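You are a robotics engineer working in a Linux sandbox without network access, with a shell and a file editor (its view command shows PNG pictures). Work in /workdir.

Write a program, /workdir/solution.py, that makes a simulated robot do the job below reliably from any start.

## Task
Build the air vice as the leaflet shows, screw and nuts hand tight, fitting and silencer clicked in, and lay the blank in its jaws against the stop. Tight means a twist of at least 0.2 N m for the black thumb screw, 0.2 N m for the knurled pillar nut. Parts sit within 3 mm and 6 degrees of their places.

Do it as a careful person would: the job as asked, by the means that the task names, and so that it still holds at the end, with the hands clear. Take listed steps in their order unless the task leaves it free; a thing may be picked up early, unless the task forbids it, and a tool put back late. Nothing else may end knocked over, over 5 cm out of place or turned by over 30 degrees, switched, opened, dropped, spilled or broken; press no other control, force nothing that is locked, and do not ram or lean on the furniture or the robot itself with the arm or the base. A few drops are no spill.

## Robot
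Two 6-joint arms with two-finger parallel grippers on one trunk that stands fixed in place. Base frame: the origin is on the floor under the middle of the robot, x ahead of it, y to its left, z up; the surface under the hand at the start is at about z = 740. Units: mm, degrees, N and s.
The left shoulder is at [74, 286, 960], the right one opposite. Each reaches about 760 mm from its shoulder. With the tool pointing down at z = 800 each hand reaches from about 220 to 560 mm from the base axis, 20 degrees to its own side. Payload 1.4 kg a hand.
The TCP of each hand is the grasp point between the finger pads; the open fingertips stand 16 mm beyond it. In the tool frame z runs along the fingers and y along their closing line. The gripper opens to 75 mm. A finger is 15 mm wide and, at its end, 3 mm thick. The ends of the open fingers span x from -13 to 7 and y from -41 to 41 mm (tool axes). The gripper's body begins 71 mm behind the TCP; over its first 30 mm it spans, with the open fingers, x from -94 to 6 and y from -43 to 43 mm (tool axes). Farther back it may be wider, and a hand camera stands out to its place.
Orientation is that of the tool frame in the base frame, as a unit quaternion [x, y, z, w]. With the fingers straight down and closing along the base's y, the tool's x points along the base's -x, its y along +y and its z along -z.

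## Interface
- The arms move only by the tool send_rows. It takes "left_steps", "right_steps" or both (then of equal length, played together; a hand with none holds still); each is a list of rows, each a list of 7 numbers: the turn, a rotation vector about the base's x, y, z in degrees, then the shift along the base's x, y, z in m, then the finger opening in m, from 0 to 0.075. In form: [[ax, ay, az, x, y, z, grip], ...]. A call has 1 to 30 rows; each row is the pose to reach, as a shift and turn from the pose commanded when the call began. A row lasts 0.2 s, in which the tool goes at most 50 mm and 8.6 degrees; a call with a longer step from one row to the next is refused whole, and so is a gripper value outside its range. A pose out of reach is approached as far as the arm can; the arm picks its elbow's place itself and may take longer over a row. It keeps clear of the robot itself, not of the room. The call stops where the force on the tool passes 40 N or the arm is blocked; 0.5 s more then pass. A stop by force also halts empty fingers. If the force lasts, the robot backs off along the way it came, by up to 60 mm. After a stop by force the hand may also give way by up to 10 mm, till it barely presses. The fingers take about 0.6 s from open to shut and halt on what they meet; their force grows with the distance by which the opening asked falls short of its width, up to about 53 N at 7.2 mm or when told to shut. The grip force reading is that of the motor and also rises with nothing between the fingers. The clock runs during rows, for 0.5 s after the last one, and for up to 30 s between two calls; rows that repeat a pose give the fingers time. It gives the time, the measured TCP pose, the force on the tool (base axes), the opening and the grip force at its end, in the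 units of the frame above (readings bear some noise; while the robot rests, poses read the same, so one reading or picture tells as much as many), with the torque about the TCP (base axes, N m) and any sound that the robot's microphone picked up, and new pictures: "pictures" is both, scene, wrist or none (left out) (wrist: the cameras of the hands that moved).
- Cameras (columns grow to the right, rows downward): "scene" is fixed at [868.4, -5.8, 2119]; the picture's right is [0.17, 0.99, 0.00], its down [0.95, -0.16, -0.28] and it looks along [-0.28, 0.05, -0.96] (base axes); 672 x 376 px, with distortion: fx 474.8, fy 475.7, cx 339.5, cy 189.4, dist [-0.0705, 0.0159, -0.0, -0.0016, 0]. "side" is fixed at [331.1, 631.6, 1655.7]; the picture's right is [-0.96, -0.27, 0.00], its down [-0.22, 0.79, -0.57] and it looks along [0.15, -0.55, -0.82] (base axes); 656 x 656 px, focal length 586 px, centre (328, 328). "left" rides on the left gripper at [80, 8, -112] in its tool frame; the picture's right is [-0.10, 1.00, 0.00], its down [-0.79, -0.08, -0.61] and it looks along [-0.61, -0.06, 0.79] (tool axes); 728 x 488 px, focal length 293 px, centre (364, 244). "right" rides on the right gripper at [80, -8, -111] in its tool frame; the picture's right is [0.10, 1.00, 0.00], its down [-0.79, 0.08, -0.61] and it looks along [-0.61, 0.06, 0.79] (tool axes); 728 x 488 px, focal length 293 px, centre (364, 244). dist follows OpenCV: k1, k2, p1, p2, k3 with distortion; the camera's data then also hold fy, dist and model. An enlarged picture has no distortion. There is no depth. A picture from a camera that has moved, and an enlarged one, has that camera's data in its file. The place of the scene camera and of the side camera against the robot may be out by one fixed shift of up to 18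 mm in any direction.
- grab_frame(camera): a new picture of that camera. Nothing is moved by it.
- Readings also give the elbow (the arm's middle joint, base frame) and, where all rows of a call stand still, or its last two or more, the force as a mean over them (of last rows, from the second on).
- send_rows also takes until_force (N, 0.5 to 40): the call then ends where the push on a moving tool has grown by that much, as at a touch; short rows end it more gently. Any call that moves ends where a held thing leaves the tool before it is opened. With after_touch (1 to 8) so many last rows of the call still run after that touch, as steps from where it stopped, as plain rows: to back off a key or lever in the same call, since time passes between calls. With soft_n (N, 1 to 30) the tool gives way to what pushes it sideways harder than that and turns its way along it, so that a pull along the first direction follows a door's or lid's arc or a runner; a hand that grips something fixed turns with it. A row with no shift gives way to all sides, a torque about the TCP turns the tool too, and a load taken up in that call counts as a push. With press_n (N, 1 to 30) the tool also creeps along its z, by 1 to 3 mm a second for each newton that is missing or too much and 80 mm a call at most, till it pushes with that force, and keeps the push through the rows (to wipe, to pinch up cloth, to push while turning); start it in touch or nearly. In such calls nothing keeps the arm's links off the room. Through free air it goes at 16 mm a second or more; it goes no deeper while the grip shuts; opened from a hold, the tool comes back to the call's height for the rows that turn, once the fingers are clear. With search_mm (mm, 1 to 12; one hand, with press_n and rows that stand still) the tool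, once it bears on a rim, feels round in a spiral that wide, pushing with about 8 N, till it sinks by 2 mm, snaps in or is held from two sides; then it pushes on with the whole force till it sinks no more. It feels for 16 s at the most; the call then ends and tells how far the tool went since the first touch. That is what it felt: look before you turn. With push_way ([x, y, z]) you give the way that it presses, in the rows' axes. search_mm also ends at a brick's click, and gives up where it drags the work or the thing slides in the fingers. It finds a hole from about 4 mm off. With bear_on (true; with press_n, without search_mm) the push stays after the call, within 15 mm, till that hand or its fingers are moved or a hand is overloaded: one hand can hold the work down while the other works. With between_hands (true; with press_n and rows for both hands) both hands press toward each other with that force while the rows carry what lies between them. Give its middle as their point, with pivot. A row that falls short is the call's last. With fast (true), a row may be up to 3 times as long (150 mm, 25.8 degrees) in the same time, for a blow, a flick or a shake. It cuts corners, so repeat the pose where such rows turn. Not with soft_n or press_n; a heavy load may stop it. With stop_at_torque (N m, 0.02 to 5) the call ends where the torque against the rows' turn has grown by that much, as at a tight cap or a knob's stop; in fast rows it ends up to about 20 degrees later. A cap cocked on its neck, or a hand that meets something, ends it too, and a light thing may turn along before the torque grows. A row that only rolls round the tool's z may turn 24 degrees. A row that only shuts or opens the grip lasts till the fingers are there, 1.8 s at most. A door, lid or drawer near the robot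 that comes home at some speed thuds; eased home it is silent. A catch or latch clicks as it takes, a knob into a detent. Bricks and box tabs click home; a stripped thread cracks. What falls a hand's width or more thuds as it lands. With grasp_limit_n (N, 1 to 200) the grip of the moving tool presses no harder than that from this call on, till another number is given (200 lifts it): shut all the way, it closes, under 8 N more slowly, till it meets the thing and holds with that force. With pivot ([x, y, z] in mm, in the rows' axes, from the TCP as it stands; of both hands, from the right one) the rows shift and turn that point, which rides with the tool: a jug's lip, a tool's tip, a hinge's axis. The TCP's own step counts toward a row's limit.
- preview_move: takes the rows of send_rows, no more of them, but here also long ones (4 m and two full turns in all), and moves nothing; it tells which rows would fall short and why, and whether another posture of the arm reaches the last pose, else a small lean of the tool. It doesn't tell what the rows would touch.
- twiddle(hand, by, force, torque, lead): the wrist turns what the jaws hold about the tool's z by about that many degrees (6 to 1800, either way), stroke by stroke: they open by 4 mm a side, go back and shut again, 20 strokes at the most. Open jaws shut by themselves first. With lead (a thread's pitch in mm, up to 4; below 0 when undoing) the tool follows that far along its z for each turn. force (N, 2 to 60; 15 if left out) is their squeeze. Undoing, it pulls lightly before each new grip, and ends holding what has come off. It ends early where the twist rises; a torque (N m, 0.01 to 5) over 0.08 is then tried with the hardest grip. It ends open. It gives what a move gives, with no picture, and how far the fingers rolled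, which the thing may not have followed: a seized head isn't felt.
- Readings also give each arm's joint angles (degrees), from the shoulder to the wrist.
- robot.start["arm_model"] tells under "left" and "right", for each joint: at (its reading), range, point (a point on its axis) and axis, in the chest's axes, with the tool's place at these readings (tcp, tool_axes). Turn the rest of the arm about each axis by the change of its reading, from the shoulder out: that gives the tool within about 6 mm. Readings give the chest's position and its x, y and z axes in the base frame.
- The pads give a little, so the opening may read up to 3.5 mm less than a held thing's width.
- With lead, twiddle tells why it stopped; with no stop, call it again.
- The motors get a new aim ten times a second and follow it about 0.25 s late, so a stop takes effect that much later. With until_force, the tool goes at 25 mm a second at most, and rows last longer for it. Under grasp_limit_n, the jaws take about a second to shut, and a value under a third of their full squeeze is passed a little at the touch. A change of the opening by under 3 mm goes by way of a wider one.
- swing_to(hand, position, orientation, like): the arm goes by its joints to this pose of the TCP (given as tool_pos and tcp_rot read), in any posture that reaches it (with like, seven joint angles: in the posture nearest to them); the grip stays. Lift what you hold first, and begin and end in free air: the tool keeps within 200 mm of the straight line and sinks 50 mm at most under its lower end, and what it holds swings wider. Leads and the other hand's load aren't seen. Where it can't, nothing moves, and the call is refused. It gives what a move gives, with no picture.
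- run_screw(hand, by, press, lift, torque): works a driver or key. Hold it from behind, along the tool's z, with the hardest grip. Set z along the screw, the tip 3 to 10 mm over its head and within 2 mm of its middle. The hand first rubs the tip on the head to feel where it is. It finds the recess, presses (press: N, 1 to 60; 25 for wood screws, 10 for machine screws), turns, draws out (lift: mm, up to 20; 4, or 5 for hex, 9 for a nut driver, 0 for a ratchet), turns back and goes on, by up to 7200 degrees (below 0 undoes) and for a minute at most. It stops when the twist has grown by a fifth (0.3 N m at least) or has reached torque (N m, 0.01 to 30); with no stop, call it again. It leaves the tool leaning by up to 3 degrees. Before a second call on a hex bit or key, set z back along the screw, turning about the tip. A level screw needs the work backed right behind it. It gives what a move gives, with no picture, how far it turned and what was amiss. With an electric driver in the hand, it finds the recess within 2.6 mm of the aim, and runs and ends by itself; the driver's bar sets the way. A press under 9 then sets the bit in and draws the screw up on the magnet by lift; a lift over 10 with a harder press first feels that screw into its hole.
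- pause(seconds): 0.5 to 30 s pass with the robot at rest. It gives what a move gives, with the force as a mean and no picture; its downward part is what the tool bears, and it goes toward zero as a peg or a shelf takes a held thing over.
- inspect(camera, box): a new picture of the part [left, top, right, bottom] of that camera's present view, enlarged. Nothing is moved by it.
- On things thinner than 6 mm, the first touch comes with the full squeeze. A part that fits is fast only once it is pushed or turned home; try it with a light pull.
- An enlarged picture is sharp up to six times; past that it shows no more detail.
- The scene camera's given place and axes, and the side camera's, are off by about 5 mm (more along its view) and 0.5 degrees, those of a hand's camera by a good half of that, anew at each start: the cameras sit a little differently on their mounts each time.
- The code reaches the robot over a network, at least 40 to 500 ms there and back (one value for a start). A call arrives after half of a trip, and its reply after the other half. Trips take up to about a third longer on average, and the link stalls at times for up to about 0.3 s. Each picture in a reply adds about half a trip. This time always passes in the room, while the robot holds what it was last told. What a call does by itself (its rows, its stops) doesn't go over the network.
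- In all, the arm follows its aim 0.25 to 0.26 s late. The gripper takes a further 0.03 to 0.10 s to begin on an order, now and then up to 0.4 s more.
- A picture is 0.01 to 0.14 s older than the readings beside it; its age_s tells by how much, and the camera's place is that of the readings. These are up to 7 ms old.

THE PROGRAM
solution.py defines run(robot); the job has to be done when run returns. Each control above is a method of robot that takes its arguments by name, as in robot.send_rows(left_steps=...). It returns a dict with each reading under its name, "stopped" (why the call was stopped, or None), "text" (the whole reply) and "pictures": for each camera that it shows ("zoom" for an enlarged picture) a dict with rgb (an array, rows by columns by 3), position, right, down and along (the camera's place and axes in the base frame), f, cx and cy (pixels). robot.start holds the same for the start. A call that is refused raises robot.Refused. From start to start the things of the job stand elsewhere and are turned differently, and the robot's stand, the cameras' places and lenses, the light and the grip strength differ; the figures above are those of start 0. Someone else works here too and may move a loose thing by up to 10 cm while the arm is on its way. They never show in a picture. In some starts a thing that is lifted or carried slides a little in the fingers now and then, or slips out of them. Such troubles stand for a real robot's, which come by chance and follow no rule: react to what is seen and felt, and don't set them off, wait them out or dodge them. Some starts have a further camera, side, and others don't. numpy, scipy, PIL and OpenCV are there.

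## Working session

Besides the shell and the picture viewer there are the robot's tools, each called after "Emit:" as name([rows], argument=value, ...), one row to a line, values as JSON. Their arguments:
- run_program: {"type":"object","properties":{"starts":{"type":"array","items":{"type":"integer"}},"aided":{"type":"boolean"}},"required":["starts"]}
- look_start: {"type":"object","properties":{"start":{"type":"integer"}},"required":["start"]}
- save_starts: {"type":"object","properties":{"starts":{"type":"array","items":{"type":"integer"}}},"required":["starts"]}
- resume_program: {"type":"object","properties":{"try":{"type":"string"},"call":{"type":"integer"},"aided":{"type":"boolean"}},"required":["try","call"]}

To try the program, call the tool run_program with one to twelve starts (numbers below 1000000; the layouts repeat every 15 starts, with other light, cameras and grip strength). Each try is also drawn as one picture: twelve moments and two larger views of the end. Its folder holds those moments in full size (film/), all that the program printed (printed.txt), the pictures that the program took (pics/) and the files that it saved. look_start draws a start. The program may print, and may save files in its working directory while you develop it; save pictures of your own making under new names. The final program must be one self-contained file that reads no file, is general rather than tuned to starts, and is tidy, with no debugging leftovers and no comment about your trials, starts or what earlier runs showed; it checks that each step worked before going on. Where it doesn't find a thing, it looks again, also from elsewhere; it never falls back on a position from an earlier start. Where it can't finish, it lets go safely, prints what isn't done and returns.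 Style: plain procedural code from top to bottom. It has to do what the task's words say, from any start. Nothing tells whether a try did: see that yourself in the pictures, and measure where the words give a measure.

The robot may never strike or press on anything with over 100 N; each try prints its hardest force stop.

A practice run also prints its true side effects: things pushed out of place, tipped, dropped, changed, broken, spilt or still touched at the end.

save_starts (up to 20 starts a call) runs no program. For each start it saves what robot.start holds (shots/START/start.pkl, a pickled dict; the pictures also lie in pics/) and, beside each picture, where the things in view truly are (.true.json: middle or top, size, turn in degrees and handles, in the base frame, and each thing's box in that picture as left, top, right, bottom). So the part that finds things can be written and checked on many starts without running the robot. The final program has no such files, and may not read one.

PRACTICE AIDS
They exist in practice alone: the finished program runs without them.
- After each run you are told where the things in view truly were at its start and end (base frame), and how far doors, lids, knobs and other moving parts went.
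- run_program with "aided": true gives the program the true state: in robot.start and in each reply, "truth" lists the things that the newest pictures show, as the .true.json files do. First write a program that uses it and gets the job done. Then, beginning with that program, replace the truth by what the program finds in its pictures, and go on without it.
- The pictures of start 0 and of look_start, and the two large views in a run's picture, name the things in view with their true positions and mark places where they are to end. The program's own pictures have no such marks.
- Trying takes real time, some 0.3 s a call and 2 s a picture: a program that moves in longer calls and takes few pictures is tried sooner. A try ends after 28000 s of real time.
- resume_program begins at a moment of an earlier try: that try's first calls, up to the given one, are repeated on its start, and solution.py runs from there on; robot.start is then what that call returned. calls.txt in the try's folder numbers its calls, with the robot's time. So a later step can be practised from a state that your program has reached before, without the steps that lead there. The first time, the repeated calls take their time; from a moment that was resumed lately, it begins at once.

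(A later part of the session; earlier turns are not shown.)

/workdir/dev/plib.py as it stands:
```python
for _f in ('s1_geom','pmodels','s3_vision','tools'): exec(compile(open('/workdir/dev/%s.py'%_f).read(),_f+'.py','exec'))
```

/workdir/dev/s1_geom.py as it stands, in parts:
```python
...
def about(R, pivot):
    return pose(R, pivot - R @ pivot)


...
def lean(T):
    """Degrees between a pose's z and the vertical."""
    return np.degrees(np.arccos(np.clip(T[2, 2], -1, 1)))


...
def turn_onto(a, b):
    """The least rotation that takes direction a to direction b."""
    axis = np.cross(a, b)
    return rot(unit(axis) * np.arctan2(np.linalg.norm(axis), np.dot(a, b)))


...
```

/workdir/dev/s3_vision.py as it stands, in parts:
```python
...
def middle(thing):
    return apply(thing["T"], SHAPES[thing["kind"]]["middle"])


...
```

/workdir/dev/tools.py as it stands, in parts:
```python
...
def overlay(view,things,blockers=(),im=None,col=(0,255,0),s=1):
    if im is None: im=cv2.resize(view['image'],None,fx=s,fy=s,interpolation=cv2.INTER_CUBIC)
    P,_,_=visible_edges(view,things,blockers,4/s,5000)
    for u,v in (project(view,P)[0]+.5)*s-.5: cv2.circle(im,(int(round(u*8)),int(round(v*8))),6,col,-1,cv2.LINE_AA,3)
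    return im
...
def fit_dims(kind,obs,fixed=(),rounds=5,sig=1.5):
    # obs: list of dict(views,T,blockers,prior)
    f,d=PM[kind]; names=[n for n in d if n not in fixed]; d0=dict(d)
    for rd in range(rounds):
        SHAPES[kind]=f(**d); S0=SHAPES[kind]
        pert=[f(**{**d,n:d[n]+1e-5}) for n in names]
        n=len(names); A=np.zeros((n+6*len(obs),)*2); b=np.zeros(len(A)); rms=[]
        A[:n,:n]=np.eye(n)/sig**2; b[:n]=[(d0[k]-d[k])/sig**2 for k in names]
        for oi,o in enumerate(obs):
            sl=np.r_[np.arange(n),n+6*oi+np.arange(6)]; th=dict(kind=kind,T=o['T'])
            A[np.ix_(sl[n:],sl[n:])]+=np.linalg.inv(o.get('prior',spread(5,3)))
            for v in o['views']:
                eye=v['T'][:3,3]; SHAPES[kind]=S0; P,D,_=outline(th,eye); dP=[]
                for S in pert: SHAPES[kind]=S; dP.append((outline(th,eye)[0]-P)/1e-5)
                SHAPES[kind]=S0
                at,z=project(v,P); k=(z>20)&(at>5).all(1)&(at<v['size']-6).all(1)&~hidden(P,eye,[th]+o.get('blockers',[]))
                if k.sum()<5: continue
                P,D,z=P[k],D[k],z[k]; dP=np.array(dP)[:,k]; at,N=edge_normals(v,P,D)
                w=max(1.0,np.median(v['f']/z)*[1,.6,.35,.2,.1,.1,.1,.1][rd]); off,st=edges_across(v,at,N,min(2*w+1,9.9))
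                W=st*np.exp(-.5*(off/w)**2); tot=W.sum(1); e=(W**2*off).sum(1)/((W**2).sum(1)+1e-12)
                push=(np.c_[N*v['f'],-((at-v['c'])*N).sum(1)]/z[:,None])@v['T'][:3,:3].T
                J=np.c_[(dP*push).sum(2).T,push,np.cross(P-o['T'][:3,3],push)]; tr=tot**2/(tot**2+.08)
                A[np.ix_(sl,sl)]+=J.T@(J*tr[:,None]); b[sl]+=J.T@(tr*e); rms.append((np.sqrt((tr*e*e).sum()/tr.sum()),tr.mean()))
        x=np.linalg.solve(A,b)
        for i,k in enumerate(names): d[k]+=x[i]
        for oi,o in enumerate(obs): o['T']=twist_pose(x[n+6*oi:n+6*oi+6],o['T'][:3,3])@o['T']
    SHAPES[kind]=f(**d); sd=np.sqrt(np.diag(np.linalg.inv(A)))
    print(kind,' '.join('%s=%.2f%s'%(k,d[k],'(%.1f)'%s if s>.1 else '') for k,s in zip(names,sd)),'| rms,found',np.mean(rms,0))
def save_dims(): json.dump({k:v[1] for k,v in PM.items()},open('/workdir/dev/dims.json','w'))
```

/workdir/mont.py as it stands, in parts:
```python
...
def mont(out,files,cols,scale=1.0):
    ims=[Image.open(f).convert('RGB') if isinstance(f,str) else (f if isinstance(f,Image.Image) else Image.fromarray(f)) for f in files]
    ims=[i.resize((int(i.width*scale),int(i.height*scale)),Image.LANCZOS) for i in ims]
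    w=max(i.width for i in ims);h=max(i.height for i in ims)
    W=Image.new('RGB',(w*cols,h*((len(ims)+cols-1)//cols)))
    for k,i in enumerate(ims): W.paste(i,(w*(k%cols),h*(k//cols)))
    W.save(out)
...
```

```bash
cd /workdir && cat dev/kin.py dev/exp.py solution.py dev/plot.py mont.py; ls v | head -50
```

```text
import numpy as np, cv2
from scipy.spatial.transform import Rotation as Rot
JOINTS=[0,1,3,4,5,6]
def rot(v):
    return cv2.Rodrigues(np.asarray(v,float))[0]
def rotvec(R):
    return Rot.from_matrix(R).as_rotvec()
def pose(R=None,p=(0,0,0)):
    T=np.eye(4)
    if R is not None: T[:3,:3]=R
    T[:3,3]=p
    return T
def inv(T):
    return pose(T[:3,:3].T,-T[:3,:3].T@T[:3,3])
def rz(d): return rot([0,0,np.radians(d)])
def ry(d): return rot([0,np.radians(d),0])
def rx(d): return rot([np.radians(d),0,0])
DOWN=np.diag([-1.,1,-1])
def arm_model(start,hand):
    m=start['arm_model'][hand]
    C=np.array(start['chest axes']).T; c=np.array(start['chest position'])
    ax=np.array(m['axis'])[JOINTS]@C.T
    ax/=np.linalg.norm(ax,axis=1)[:,None]
    u,_,vt=np.linalg.svd(C@np.array(m['tool_axes']).T)
    return dict(at=np.array(m['at'])[JOINTS],range=np.array(m['range'])[JOINTS],axis=ax,point=np.array(m['point'])[JOINTS]@C.T+c,tool=pose(u@vt,C@m['tcp']+c))
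def fk(m,q):
    T=np.eye(4); A=[];P=[]
    for a,p,d in zip(m['axis'],m['point'],np.radians(q-m['at'])):
        A.append(T[:3,:3]@a);P.append(T[:3,:3]@p+T[:3,3])
        R=rot(a*d); T=T@pose(R,p-R@p)
    T=T@m['tool']; A=np.array(A)
    return T,np.vstack([np.cross(A,T[:3,3]-np.array(P)).T,A.T])
def ik(m,T,q=None):
    if q is None:
        q=m['at'].copy()
        w=T[:3,3]-166*T[:3,2]-m['point'][0]
        az=np.degrees(np.arctan2(w[1],w[0])); s=m['axis'][0][2]
        yaw=np.degrees(np.arctan2(-T[0,1],T[1,1]))
        q=np.array([s*az,35,90,55,90,s*((az-yaw+180)%360-180)])
    q=np.array(q,float)
    for i in range(30):
        F,J=fk(m,q)
        e=np.r_[T[:3,3]-F[:3,3],rotvec(T[:3,:3]@F[:3,:3].T)]
        if np.abs(e[:3]).max()<0.01 and np.abs(e[3:]).max()<1e-4: return q
        W=np.r_[1,1,1,200,200,200]
        Jw=J*W[:,None]
        d=np.degrees(np.linalg.solve(Jw.T@Jw+25*np.eye(6),Jw.T@(e*W)))
        q+=d*min(1,25/np.abs(d).max())
    return None
def margin(m,q):
    if q is None: return -99
    return min((q-m['range'][:,0]).min(),(m['range'][:,1]-q).min())
import numpy as np, pickle
from kin import *
def joints(m,r,h):
    q0=np.array(r[h+'_joint angles'])[JOINTS]
    F,J=fk(m,q0)
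    e=np.r_[np.array(r[h+'_tool_pos'])-F[:3,3],rotvec(Rot.from_quat(r[h+'_tcp_rot']).as_matrix()@F[:3,:3].T)]
    W=np.r_[[1/.05]*3,[1/.0008]*3]
    A=np.vstack([J*W[:,None],np.eye(6)/.0006])
    return q0+np.degrees(np.linalg.lstsq(A,np.r_[e*W,np.zeros(6)],rcond=None)[0]),e
Q=lambda R:list(Rot.from_matrix(R).as_quat())
import numpy as np, time, os, sys, pickle
sys.path.insert(0,'/workdir/dev')
from exp import *
def run(robot):
    h='left'; m=arm_model(robot.start,h); D=[]
    T0=pose(rz(-10)@ry(-25)@DOWN,[490,150,880]); q0=ik(m,T0); print(q0)
    S={'cmd':T0,'q':q0}
    def show(tag,r):
        q,e=joints(m,r,h); D.append((tag,r['time_s'],S['q']-q0,q-q0,e,r['left_tool_pos'],r.get('left_mean force',r['left_force']),r['left_moment'],r['stopped'],fk(m,q)[1]))
    def send(ds,**k):
        C=S['cmd']; Ts=[fk(m,q0+d)[0] for d in ds]
        r=robot.send_rows(left_steps=[list(np.degrees(rotvec(T[:3,:3]@C[:3,:3].T)))+list((T[:3,3]-C[:3,3])/1000)+[.075] for T in Ts],**k)
        S['cmd']=Ts[-1]; S['q']=q0+ds[-1]; return r
    show('swing',robot.swing_to(hand=h,position=list(T0[:3,3]),orientation=Q(T0[:3,:3])))
    sg=np.array([1,1,-1,1,1,1.])
    for d in list(np.arange(0,4,.2))+list(np.arange(4,-3,-.2))+list(np.arange(-3,2.1,.2)): show('ramp',send([sg*d]))
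    A=np.array([.6,2.2,1.8,1.2,.9,.8])*sg
    rng=np.random.default_rng(0)
    for name,pat in (('d1',[(-1)**i*(2.2-2*i/27) for i in range(28)]+[0]),('d2',[(-1)**(i//2)*(1.5-1.2*i/27) for i in range(28)]+[0]),('app',[-1,-2,-3,-3,-3,-2.5,-2,-1.5,-1,-.5,0,0,0])):
        for k in range(8):
            c=rng.uniform(-1,1,6)*.7
            show(name,send([c+A*p for p in pat],fast=True))
    pickle.dump(D,open('D.pkl','wb'))
import numpy as np, cv2
def plot(series,w=420,h=320,title='',lines=True):
    im=np.full((h,w,3),255,np.uint8); a=np.vstack([np.c_[x,y] for x,y in series]); lo=a.min(0); hi=a.max(0); pad=(hi-lo)*.05+1e-9; lo-=pad; hi+=pad
    f=lambda x,y:(int(40+(x-lo[0])/(hi[0]-lo[0])*(w-45)),int(h-20-(y-lo[1])/(hi[1]-lo[1])*(h-25)))
    for k in (0,1):
        st=10**np.floor(np.log10((hi[k]-lo[k])/2.5)); st*=[1,2,5,10][int(np.searchsorted([8,16,40],(hi[k]-lo[k])/st))]
        for v in np.arange(np.ceil(lo[k]/st),hi[k]/st)*st:
            p,q=(f(v,lo[1]),f(v,hi[1])) if k==0 else (f(lo[0],v),f(hi[0],v))
            cv2.line(im,p,q,(225,225,225)); cv2.putText(im,'%g'%round(v,6),(p[0]-10,h-5) if k==0 else (0,p[1]+4),0,.35,(0,0,0))
    for (x,y),c in zip(series,[(200,0,0),(0,0,220),(0,150,0),(150,0,150),(0,140,200),(0,0,0)]*9):
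        P=[f(*p) for p in zip(x,y)]
        for p in P: cv2.circle(im,p,2,c,-1)
        if lines: cv2.polylines(im,[np.array(P)],False,c)
    cv2.putText(im,title,(50,18),0,.5,(0,0,0)); return im
def save(ims,cols,name='/workdir/v/a.png'):
    ims=ims+[ims[0]*0+255]*(-len(ims)%cols)
    cv2.imwrite(name,np.vstack([np.hstack(ims[i:i+cols]) for i in range(0,len(ims),cols)]))
import sys
from PIL import Image
def mont(out,files,cols,scale=1.0):
    ims=[Image.open(f).convert('RGB') if isinstance(f,str) else (f if isinstance(f,Image.Image) else Image.fromarray(f)) for f in files]
    ims=[i.resize((int(i.width*scale),int(i.height*scale)),Image.LANCZOS) for i in ims]
    w=max(i.width for i in ims);h=max(i.height for i in ims)
    W=Image.new('RGB',(w*cols,h*((len(ims)+cols-1)//cols)))
    for k,i in enumerate(ims): W.paste(i,(w*(k%cols),h*(k//cols)))
    W.save(out)
if __name__=='__main__':
    mont(sys.argv[1],sys.argv[4:],int(sys.argv[2]),float(sys.argv[3]))
a.png
b.png
leaf.png
scenes.png
sides.png
```

View /workdir/v/leaf.png

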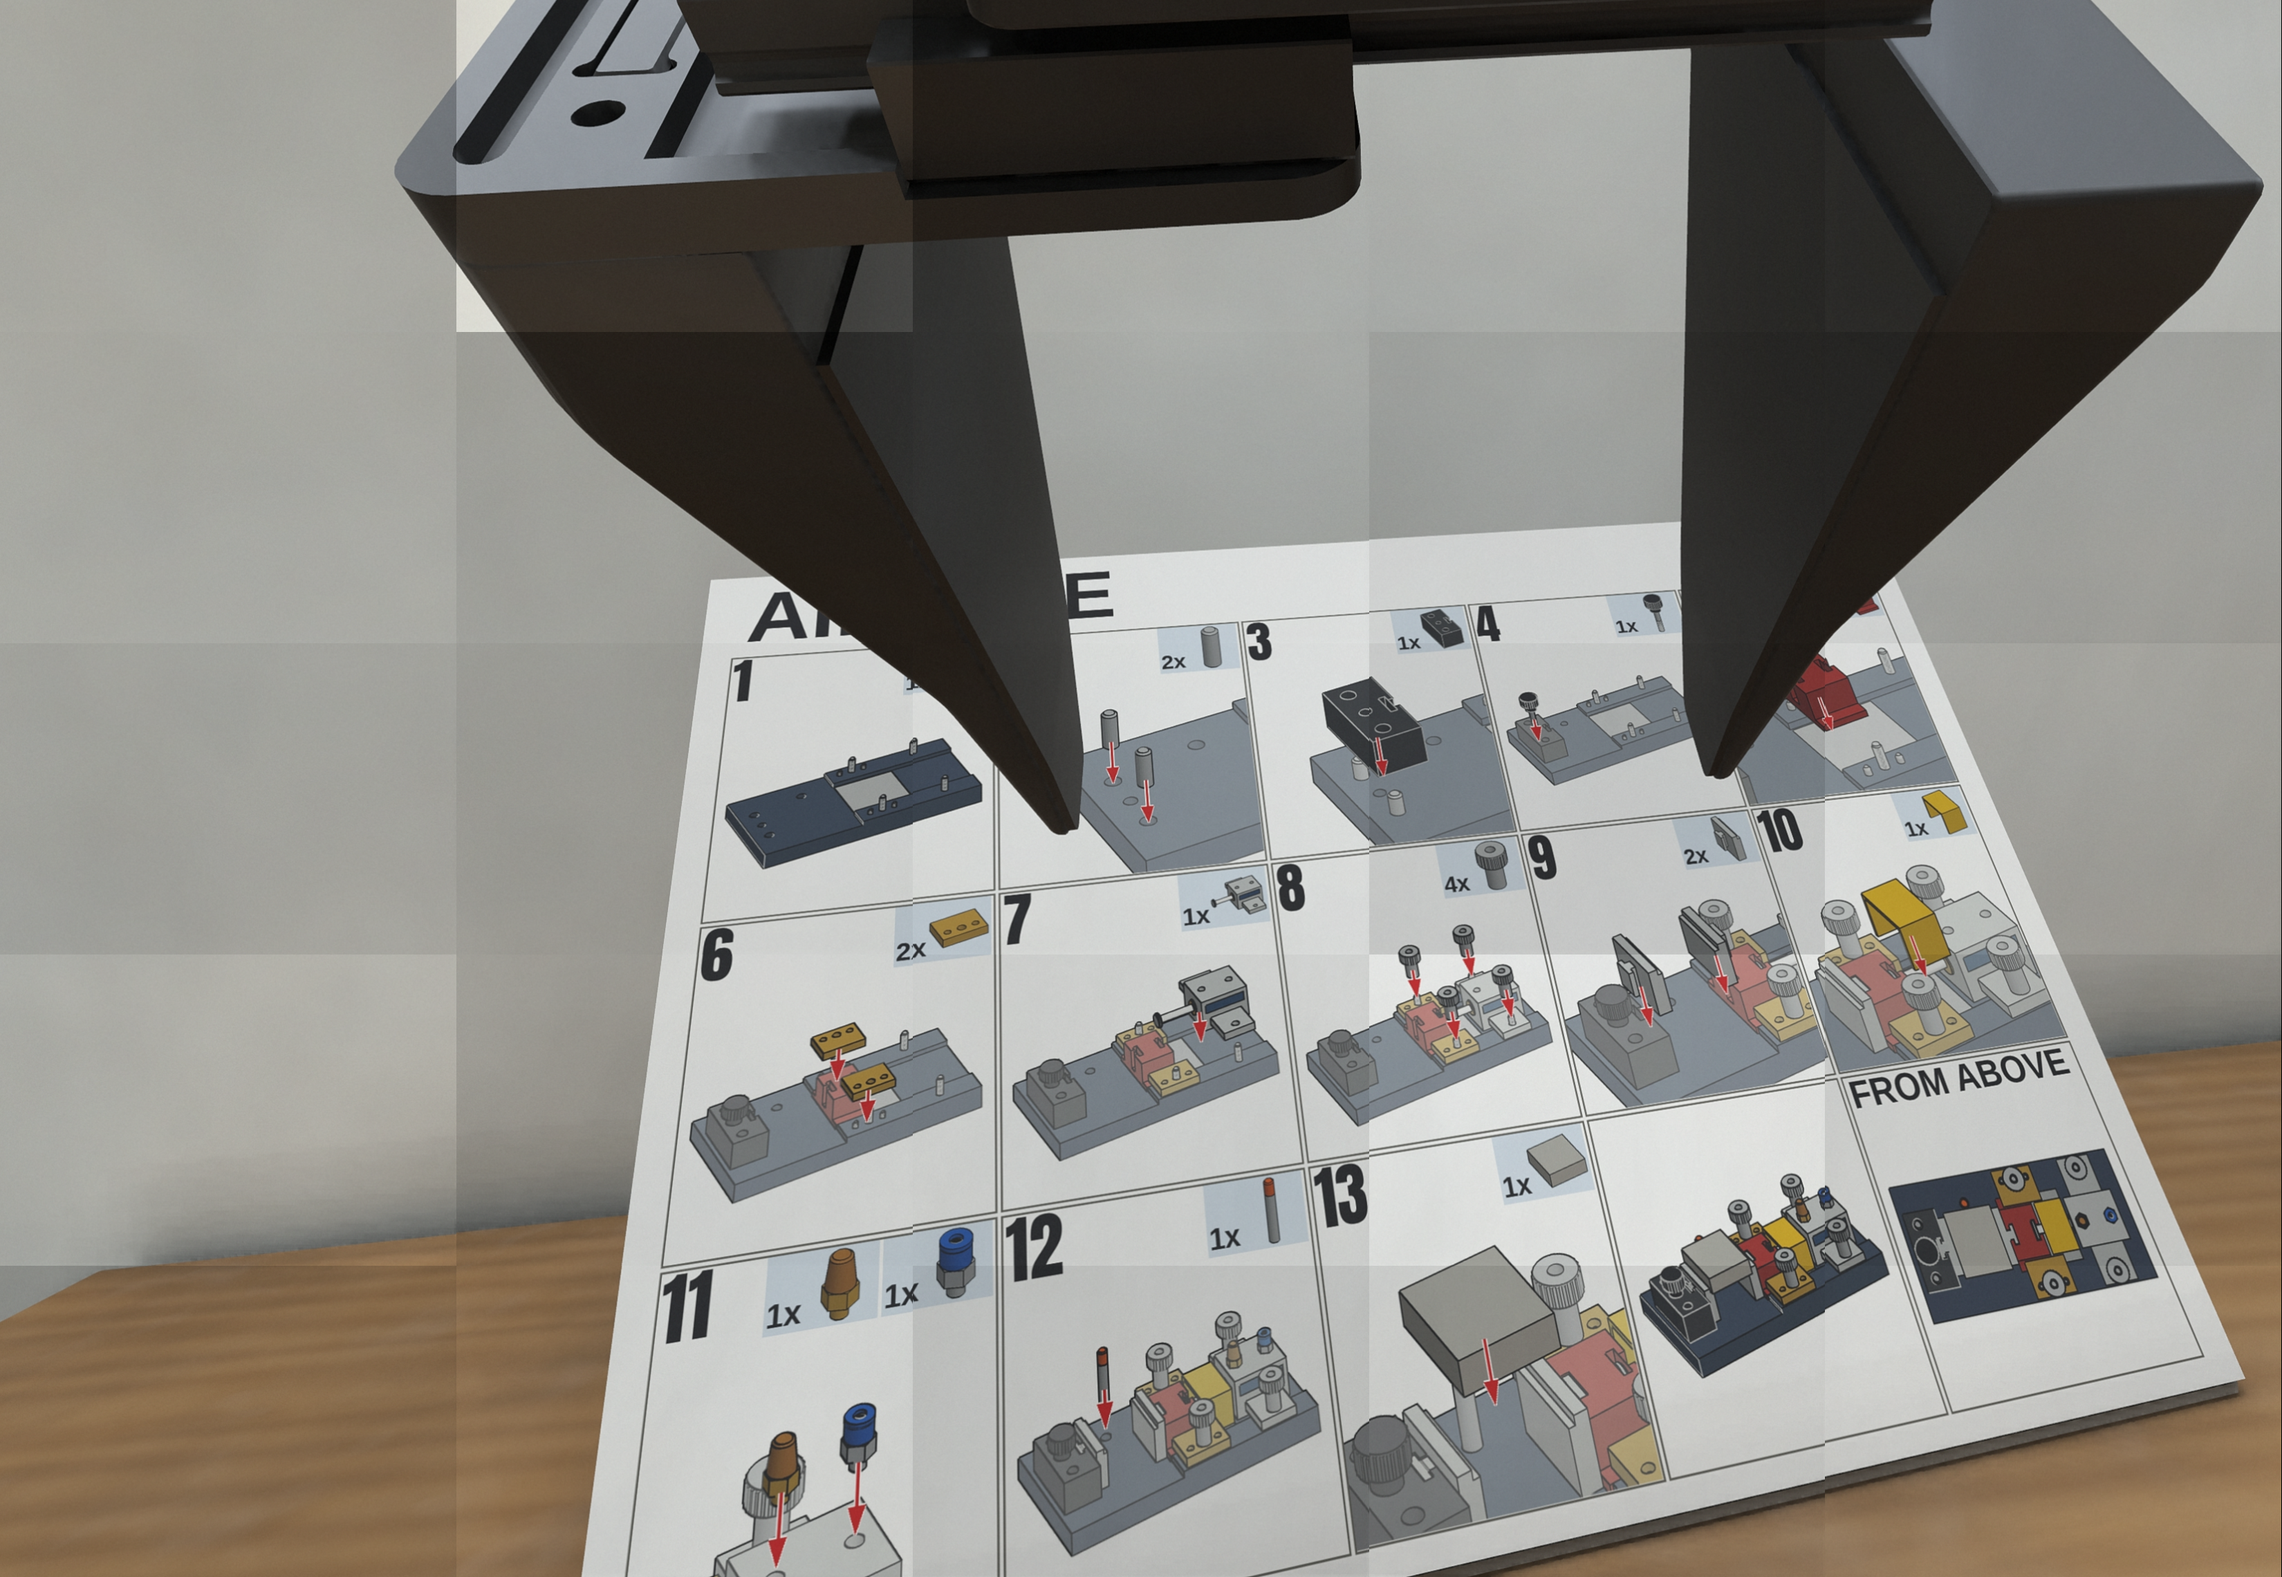

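View /workdir/start0/pics/000_side.png

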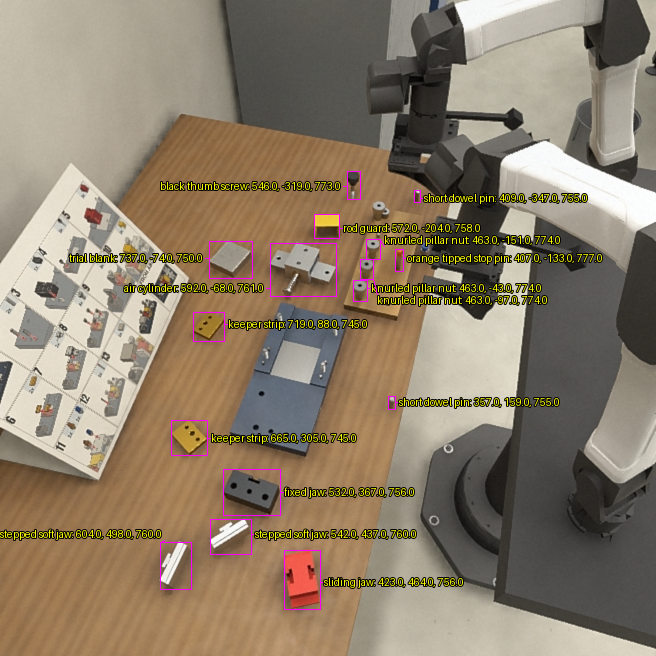

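```bash
cd /workdir/dev && cat > d2.py <<'E'
from plib import *
O=pickle.load(open('O.pkl','rb'))
ims=[]
for k,obs in O.items():
    print(k,[round(float(lean(o['T'])),1) for o in obs])
    for o in obs:
        v=o['views'][0]; th=dict(kind=k,T=o['T'])
        ims.append(overlay(v,[th]))
print(len(ims))
mont('../v/a.png',ims[:16],4,.7)
mont('../v/b.png',ims[16:36],5,.6)
E
python3 d2.py
```

```text
fixed [3.5, 3.4, 3.3]
slider [3.5, 3.2, 2.7]
keeper [3.0, 13.1, 3.6]
soft [3.2, 2.4, 2.8, 2.7, 4.1, 7.1]
cylinder [0.7, 0.5, 1.6]
guard [1.9, 2.0]
blank [1.4]
screw [0.5, 5.2, 0.5]
nut [1.0, 7.0, 0.3]
dowel [0.1, 0.7, 0.6]
30
```

View /workdir/v/a.png

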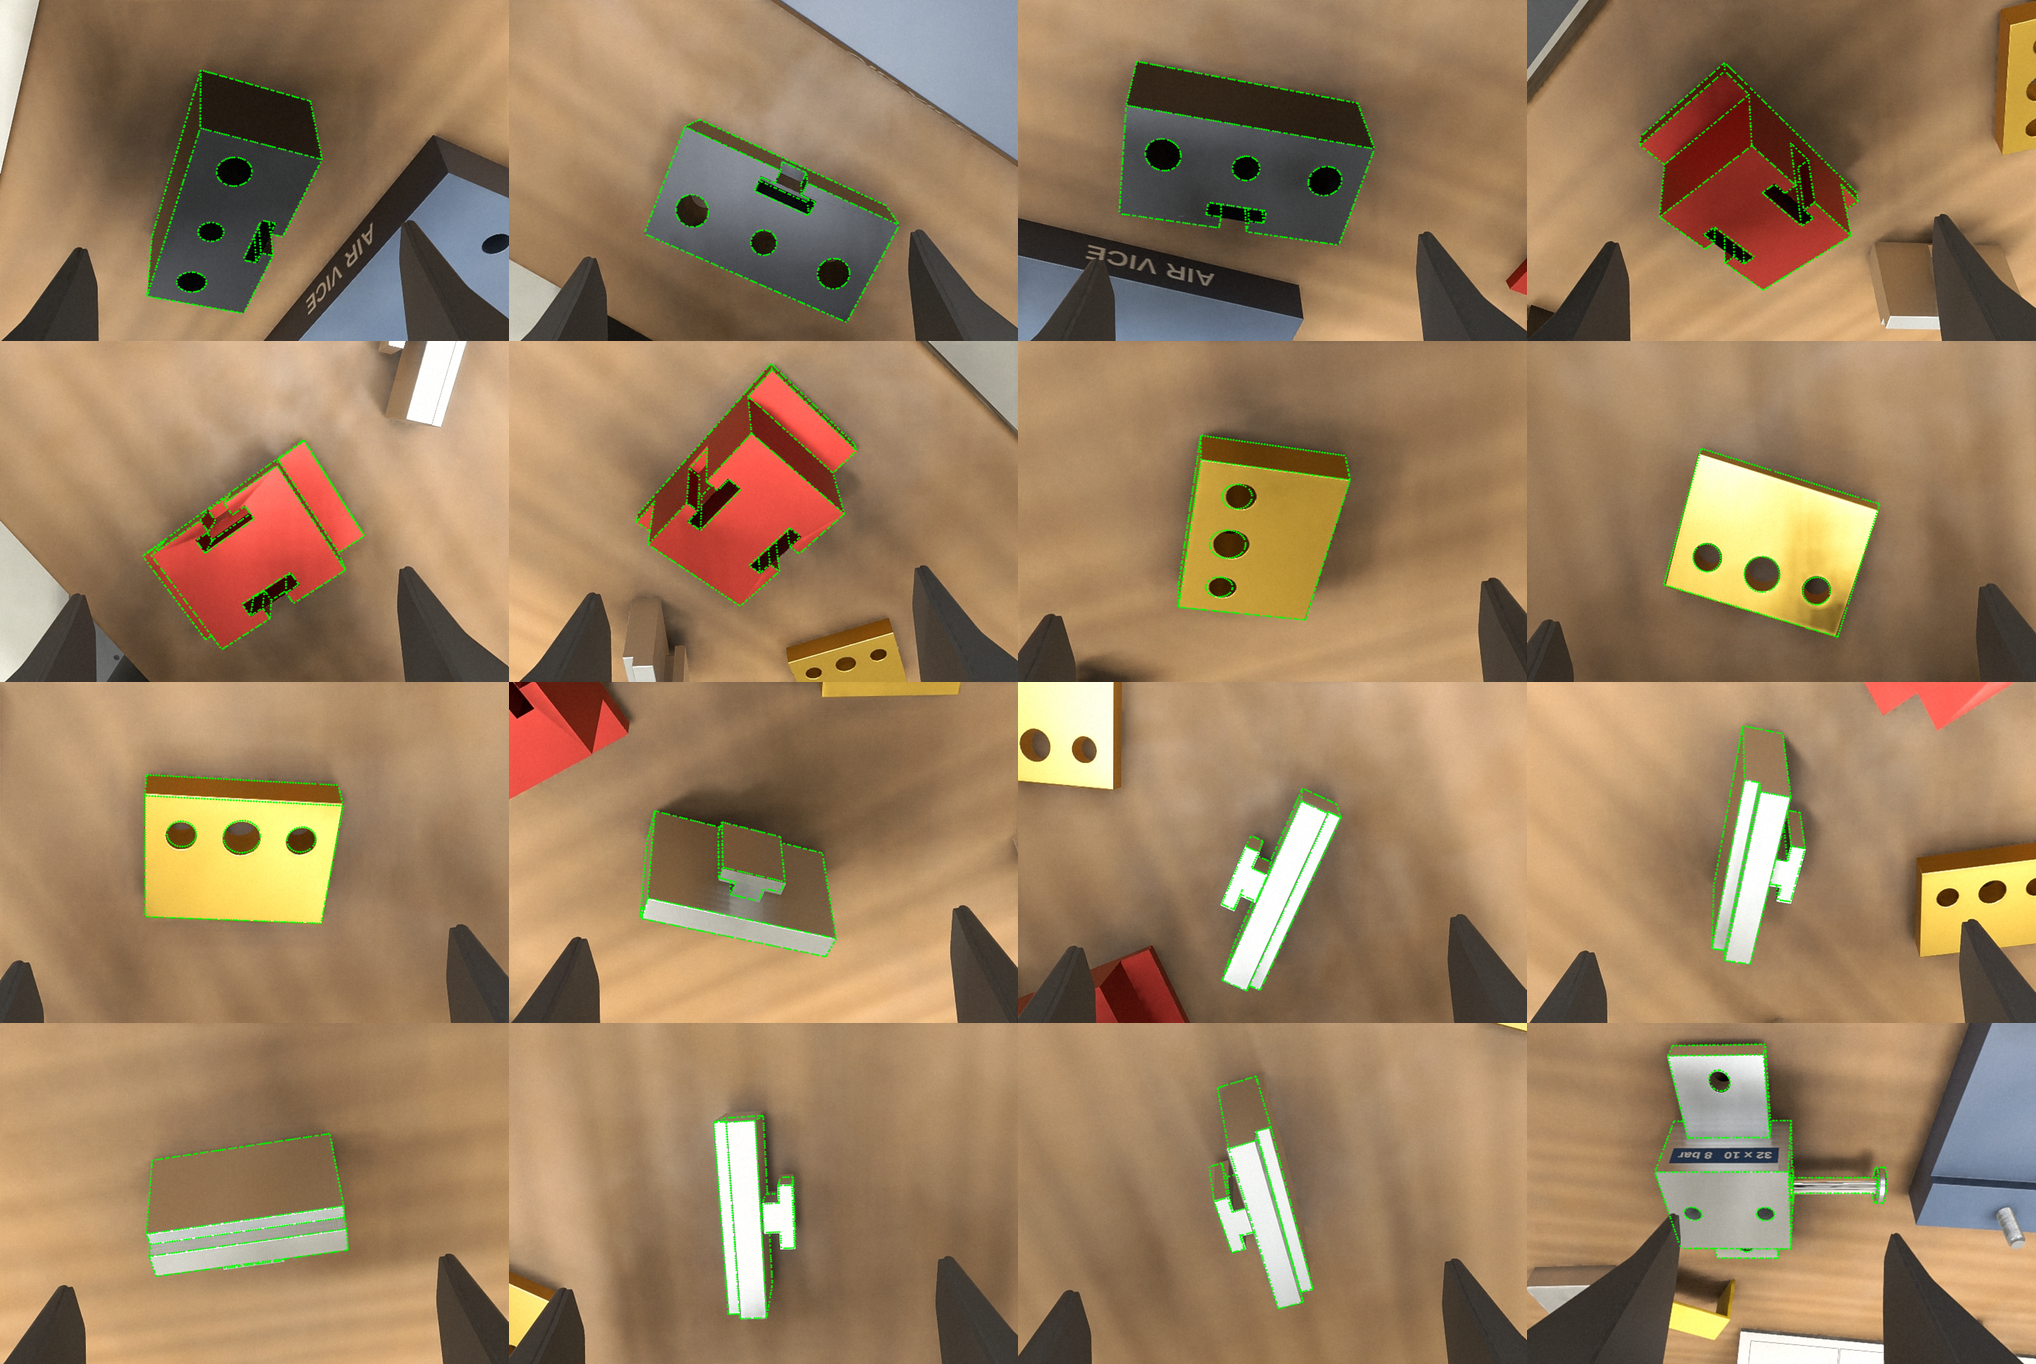

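```bash
cd /workdir/dev && cat > d2.py <<'E'
from plib import *
O=pickle.load(open('O.pkl','rb'))
FIX=dict(fixed=['W'],slider=['F'],keeper=['L'],soft=['W'],cylinder=['E'],guard=['W'],blank=['L'],screw=['H'],nut=['H'],dowel=['H'])
ims=[]
for k,obs in O.items():
    ref=min(obs,key=lambda o:abs(lean(o['T'])-np.median([lean(x['T']) for x in obs])))
    for o in obs:
        if lean(o['T'])>5:
            o['T']=about(turn_onto(o['T'][:3,2],ref['T'][:3,2]),middle(dict(kind=k,T=o['T'])))@o['T']
    fit_dims(k,obs,FIX[k],7)
    print([round(float(lean(o['T'])),1) for o in obs])
pickle.dump(O,open('O2.pkl','wb')); save_dims()
for k in ('cylinder','guard','blank','screw','nut','dowel'):
    for o in O[k]: ims.append(overlay(o['views'][0],[dict(kind=k,T=o['T'])]))
mont('../v/a.png',ims[:16],4,.7)
E
python3 d2.py
```

```text
fixed L=19.02 H=31.96 fl=8.80(0.3) nd=4.06 nw=4.96 pd=9.09 pw=9.91 hx=-5.00 hy=25.98 hr=5.34 cr=4.25 | rms,found [0.19 0.86]
[3.5, 3.3, 3.3]Traceback (most recent call last):
  File "/workdir/dev/d2.py", line 10, in <module>
    fit_dims(k,obs,FIX[k],7)
    ~~~~~~~~^^^^^^^^^^^^^^^^
  File "tools.py", line 32, in fit_dims
    for S in pert: SHAPES[kind]=S; dP.append((outline(th,eye)[0]-P)/1e-5)
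                                              ~~~~~~~~~~~~~~~~~~^~
ValueError: operands could not be broadcast together with shapes (1886,3) (1890,3) 
```

View /workdir/v/a.png

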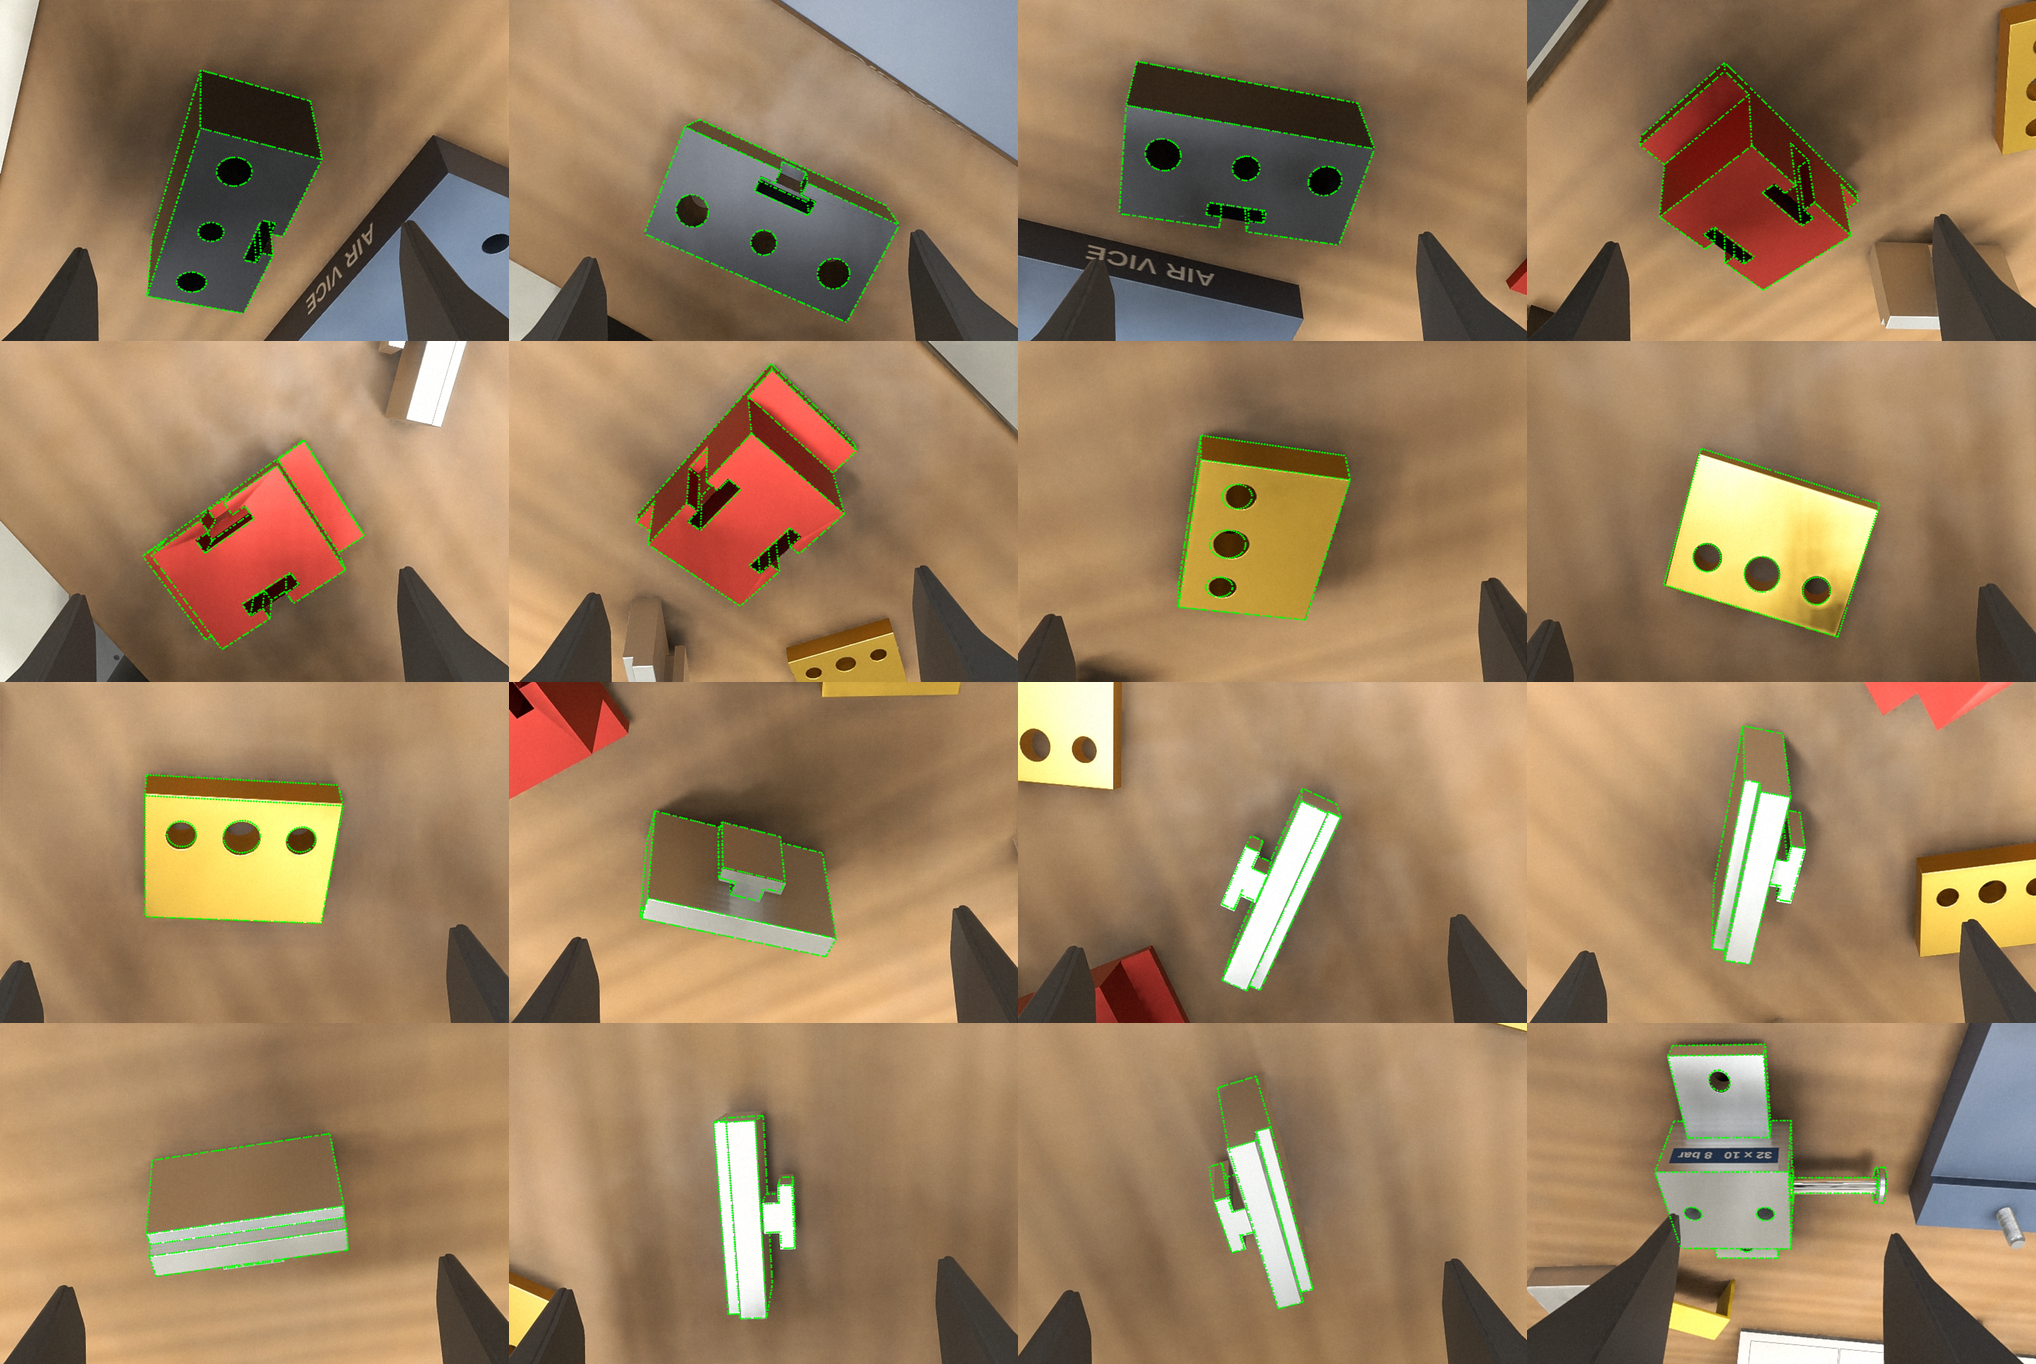

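```bash
cd /workdir/dev && sed -i 's/^    f,d=PM\[kind\]; names=\[n for n in d if n not in fixed\]; d0=dict(d)/    f,d=PM[kind]; names=[n for n in d if n not in fixed]; d0=dict(d)\n    for n in names: d[n]+=np.random.uniform(-.01,.01)/' tools.py && python3 d2.py
```

```text
fixed L=19.02 H=31.96 fl=8.80(0.3) nd=4.06 nw=4.96 pd=9.09 pw=9.91 hx=-5.00 hy=25.98 hr=5.34 cr=4.25 | rms,found [0.19 0.86]
[3.5, 3.3, 3.3]
slider L=20.00 W=24.99 H=31.97 fh=5.72 fl=8.02(0.2) nd=4.07 nw=4.96 pd=9.08 pw=9.87 fl2=8.10(0.1) nd2=4.07 nw2=4.97 pd2=9.13 pw2=9.85 | rms,found [0.26 0.8 ]
[3.2, 3.1, 2.8]
keeper W=17.97 H=9.74 hy=7.05 hx=15.12 hr=3.78 cr=4.69 | rms,found [0.33 0.89]
[2.8, 1.9, 2.5]
soft H=40.10(0.1) t=11.70 t1=7.63 sh=35.03(0.1) nd=4.75 nw=4.49 pd=9.20 pw=9.41 z0=10.48 z1=31.80 | rms,found [0.45 0.77]
[3.3, 2.6, 2.8, 2.9, 2.4, 2.3]
cylinder L=29.99 W=24.95 H=41.80(0.1) e=19.99 z0=5.76(0.2) z1=15.66(0.1) hy=51.96 hr=4.46 px=18.02 pr=4.26 rz_=20.23(0.1) rr=3.86 b0=73.93 b1=78.07 br=8.17 gr=9.91 g1=31.02 | rms,found [0.4  0.76]
[0.6, 0.7, 1.2]
guard L=16.39 H=35.80(0.1) t=2.82 t2=2.66 | rms,found [0.45 0.83]
[1.6, 1.6]
blank W=28.42 H=18.93(0.1) | rms,found [0.23 0.81]
[0.6]
screw r0=2.91(0.6) c=1.61(0.7) r=4.01 h1=41.59(0.3) r1=8.37(0.2) h2=52.44(0.2) R=14.14(0.2) | rms,found [0.61 0.74]
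[2.7, 4.2, 2.3]
nut r=7.72 R=12.88 h=23.87 b=4.49 | rms,found [0.54 0.73]
[1.8, 6.9, 0.8]
dowel r=5.05 r2=3.59 c=1.79 | rms,found [0.33 0.82]
[1.3, 0.8, 0.6]
```

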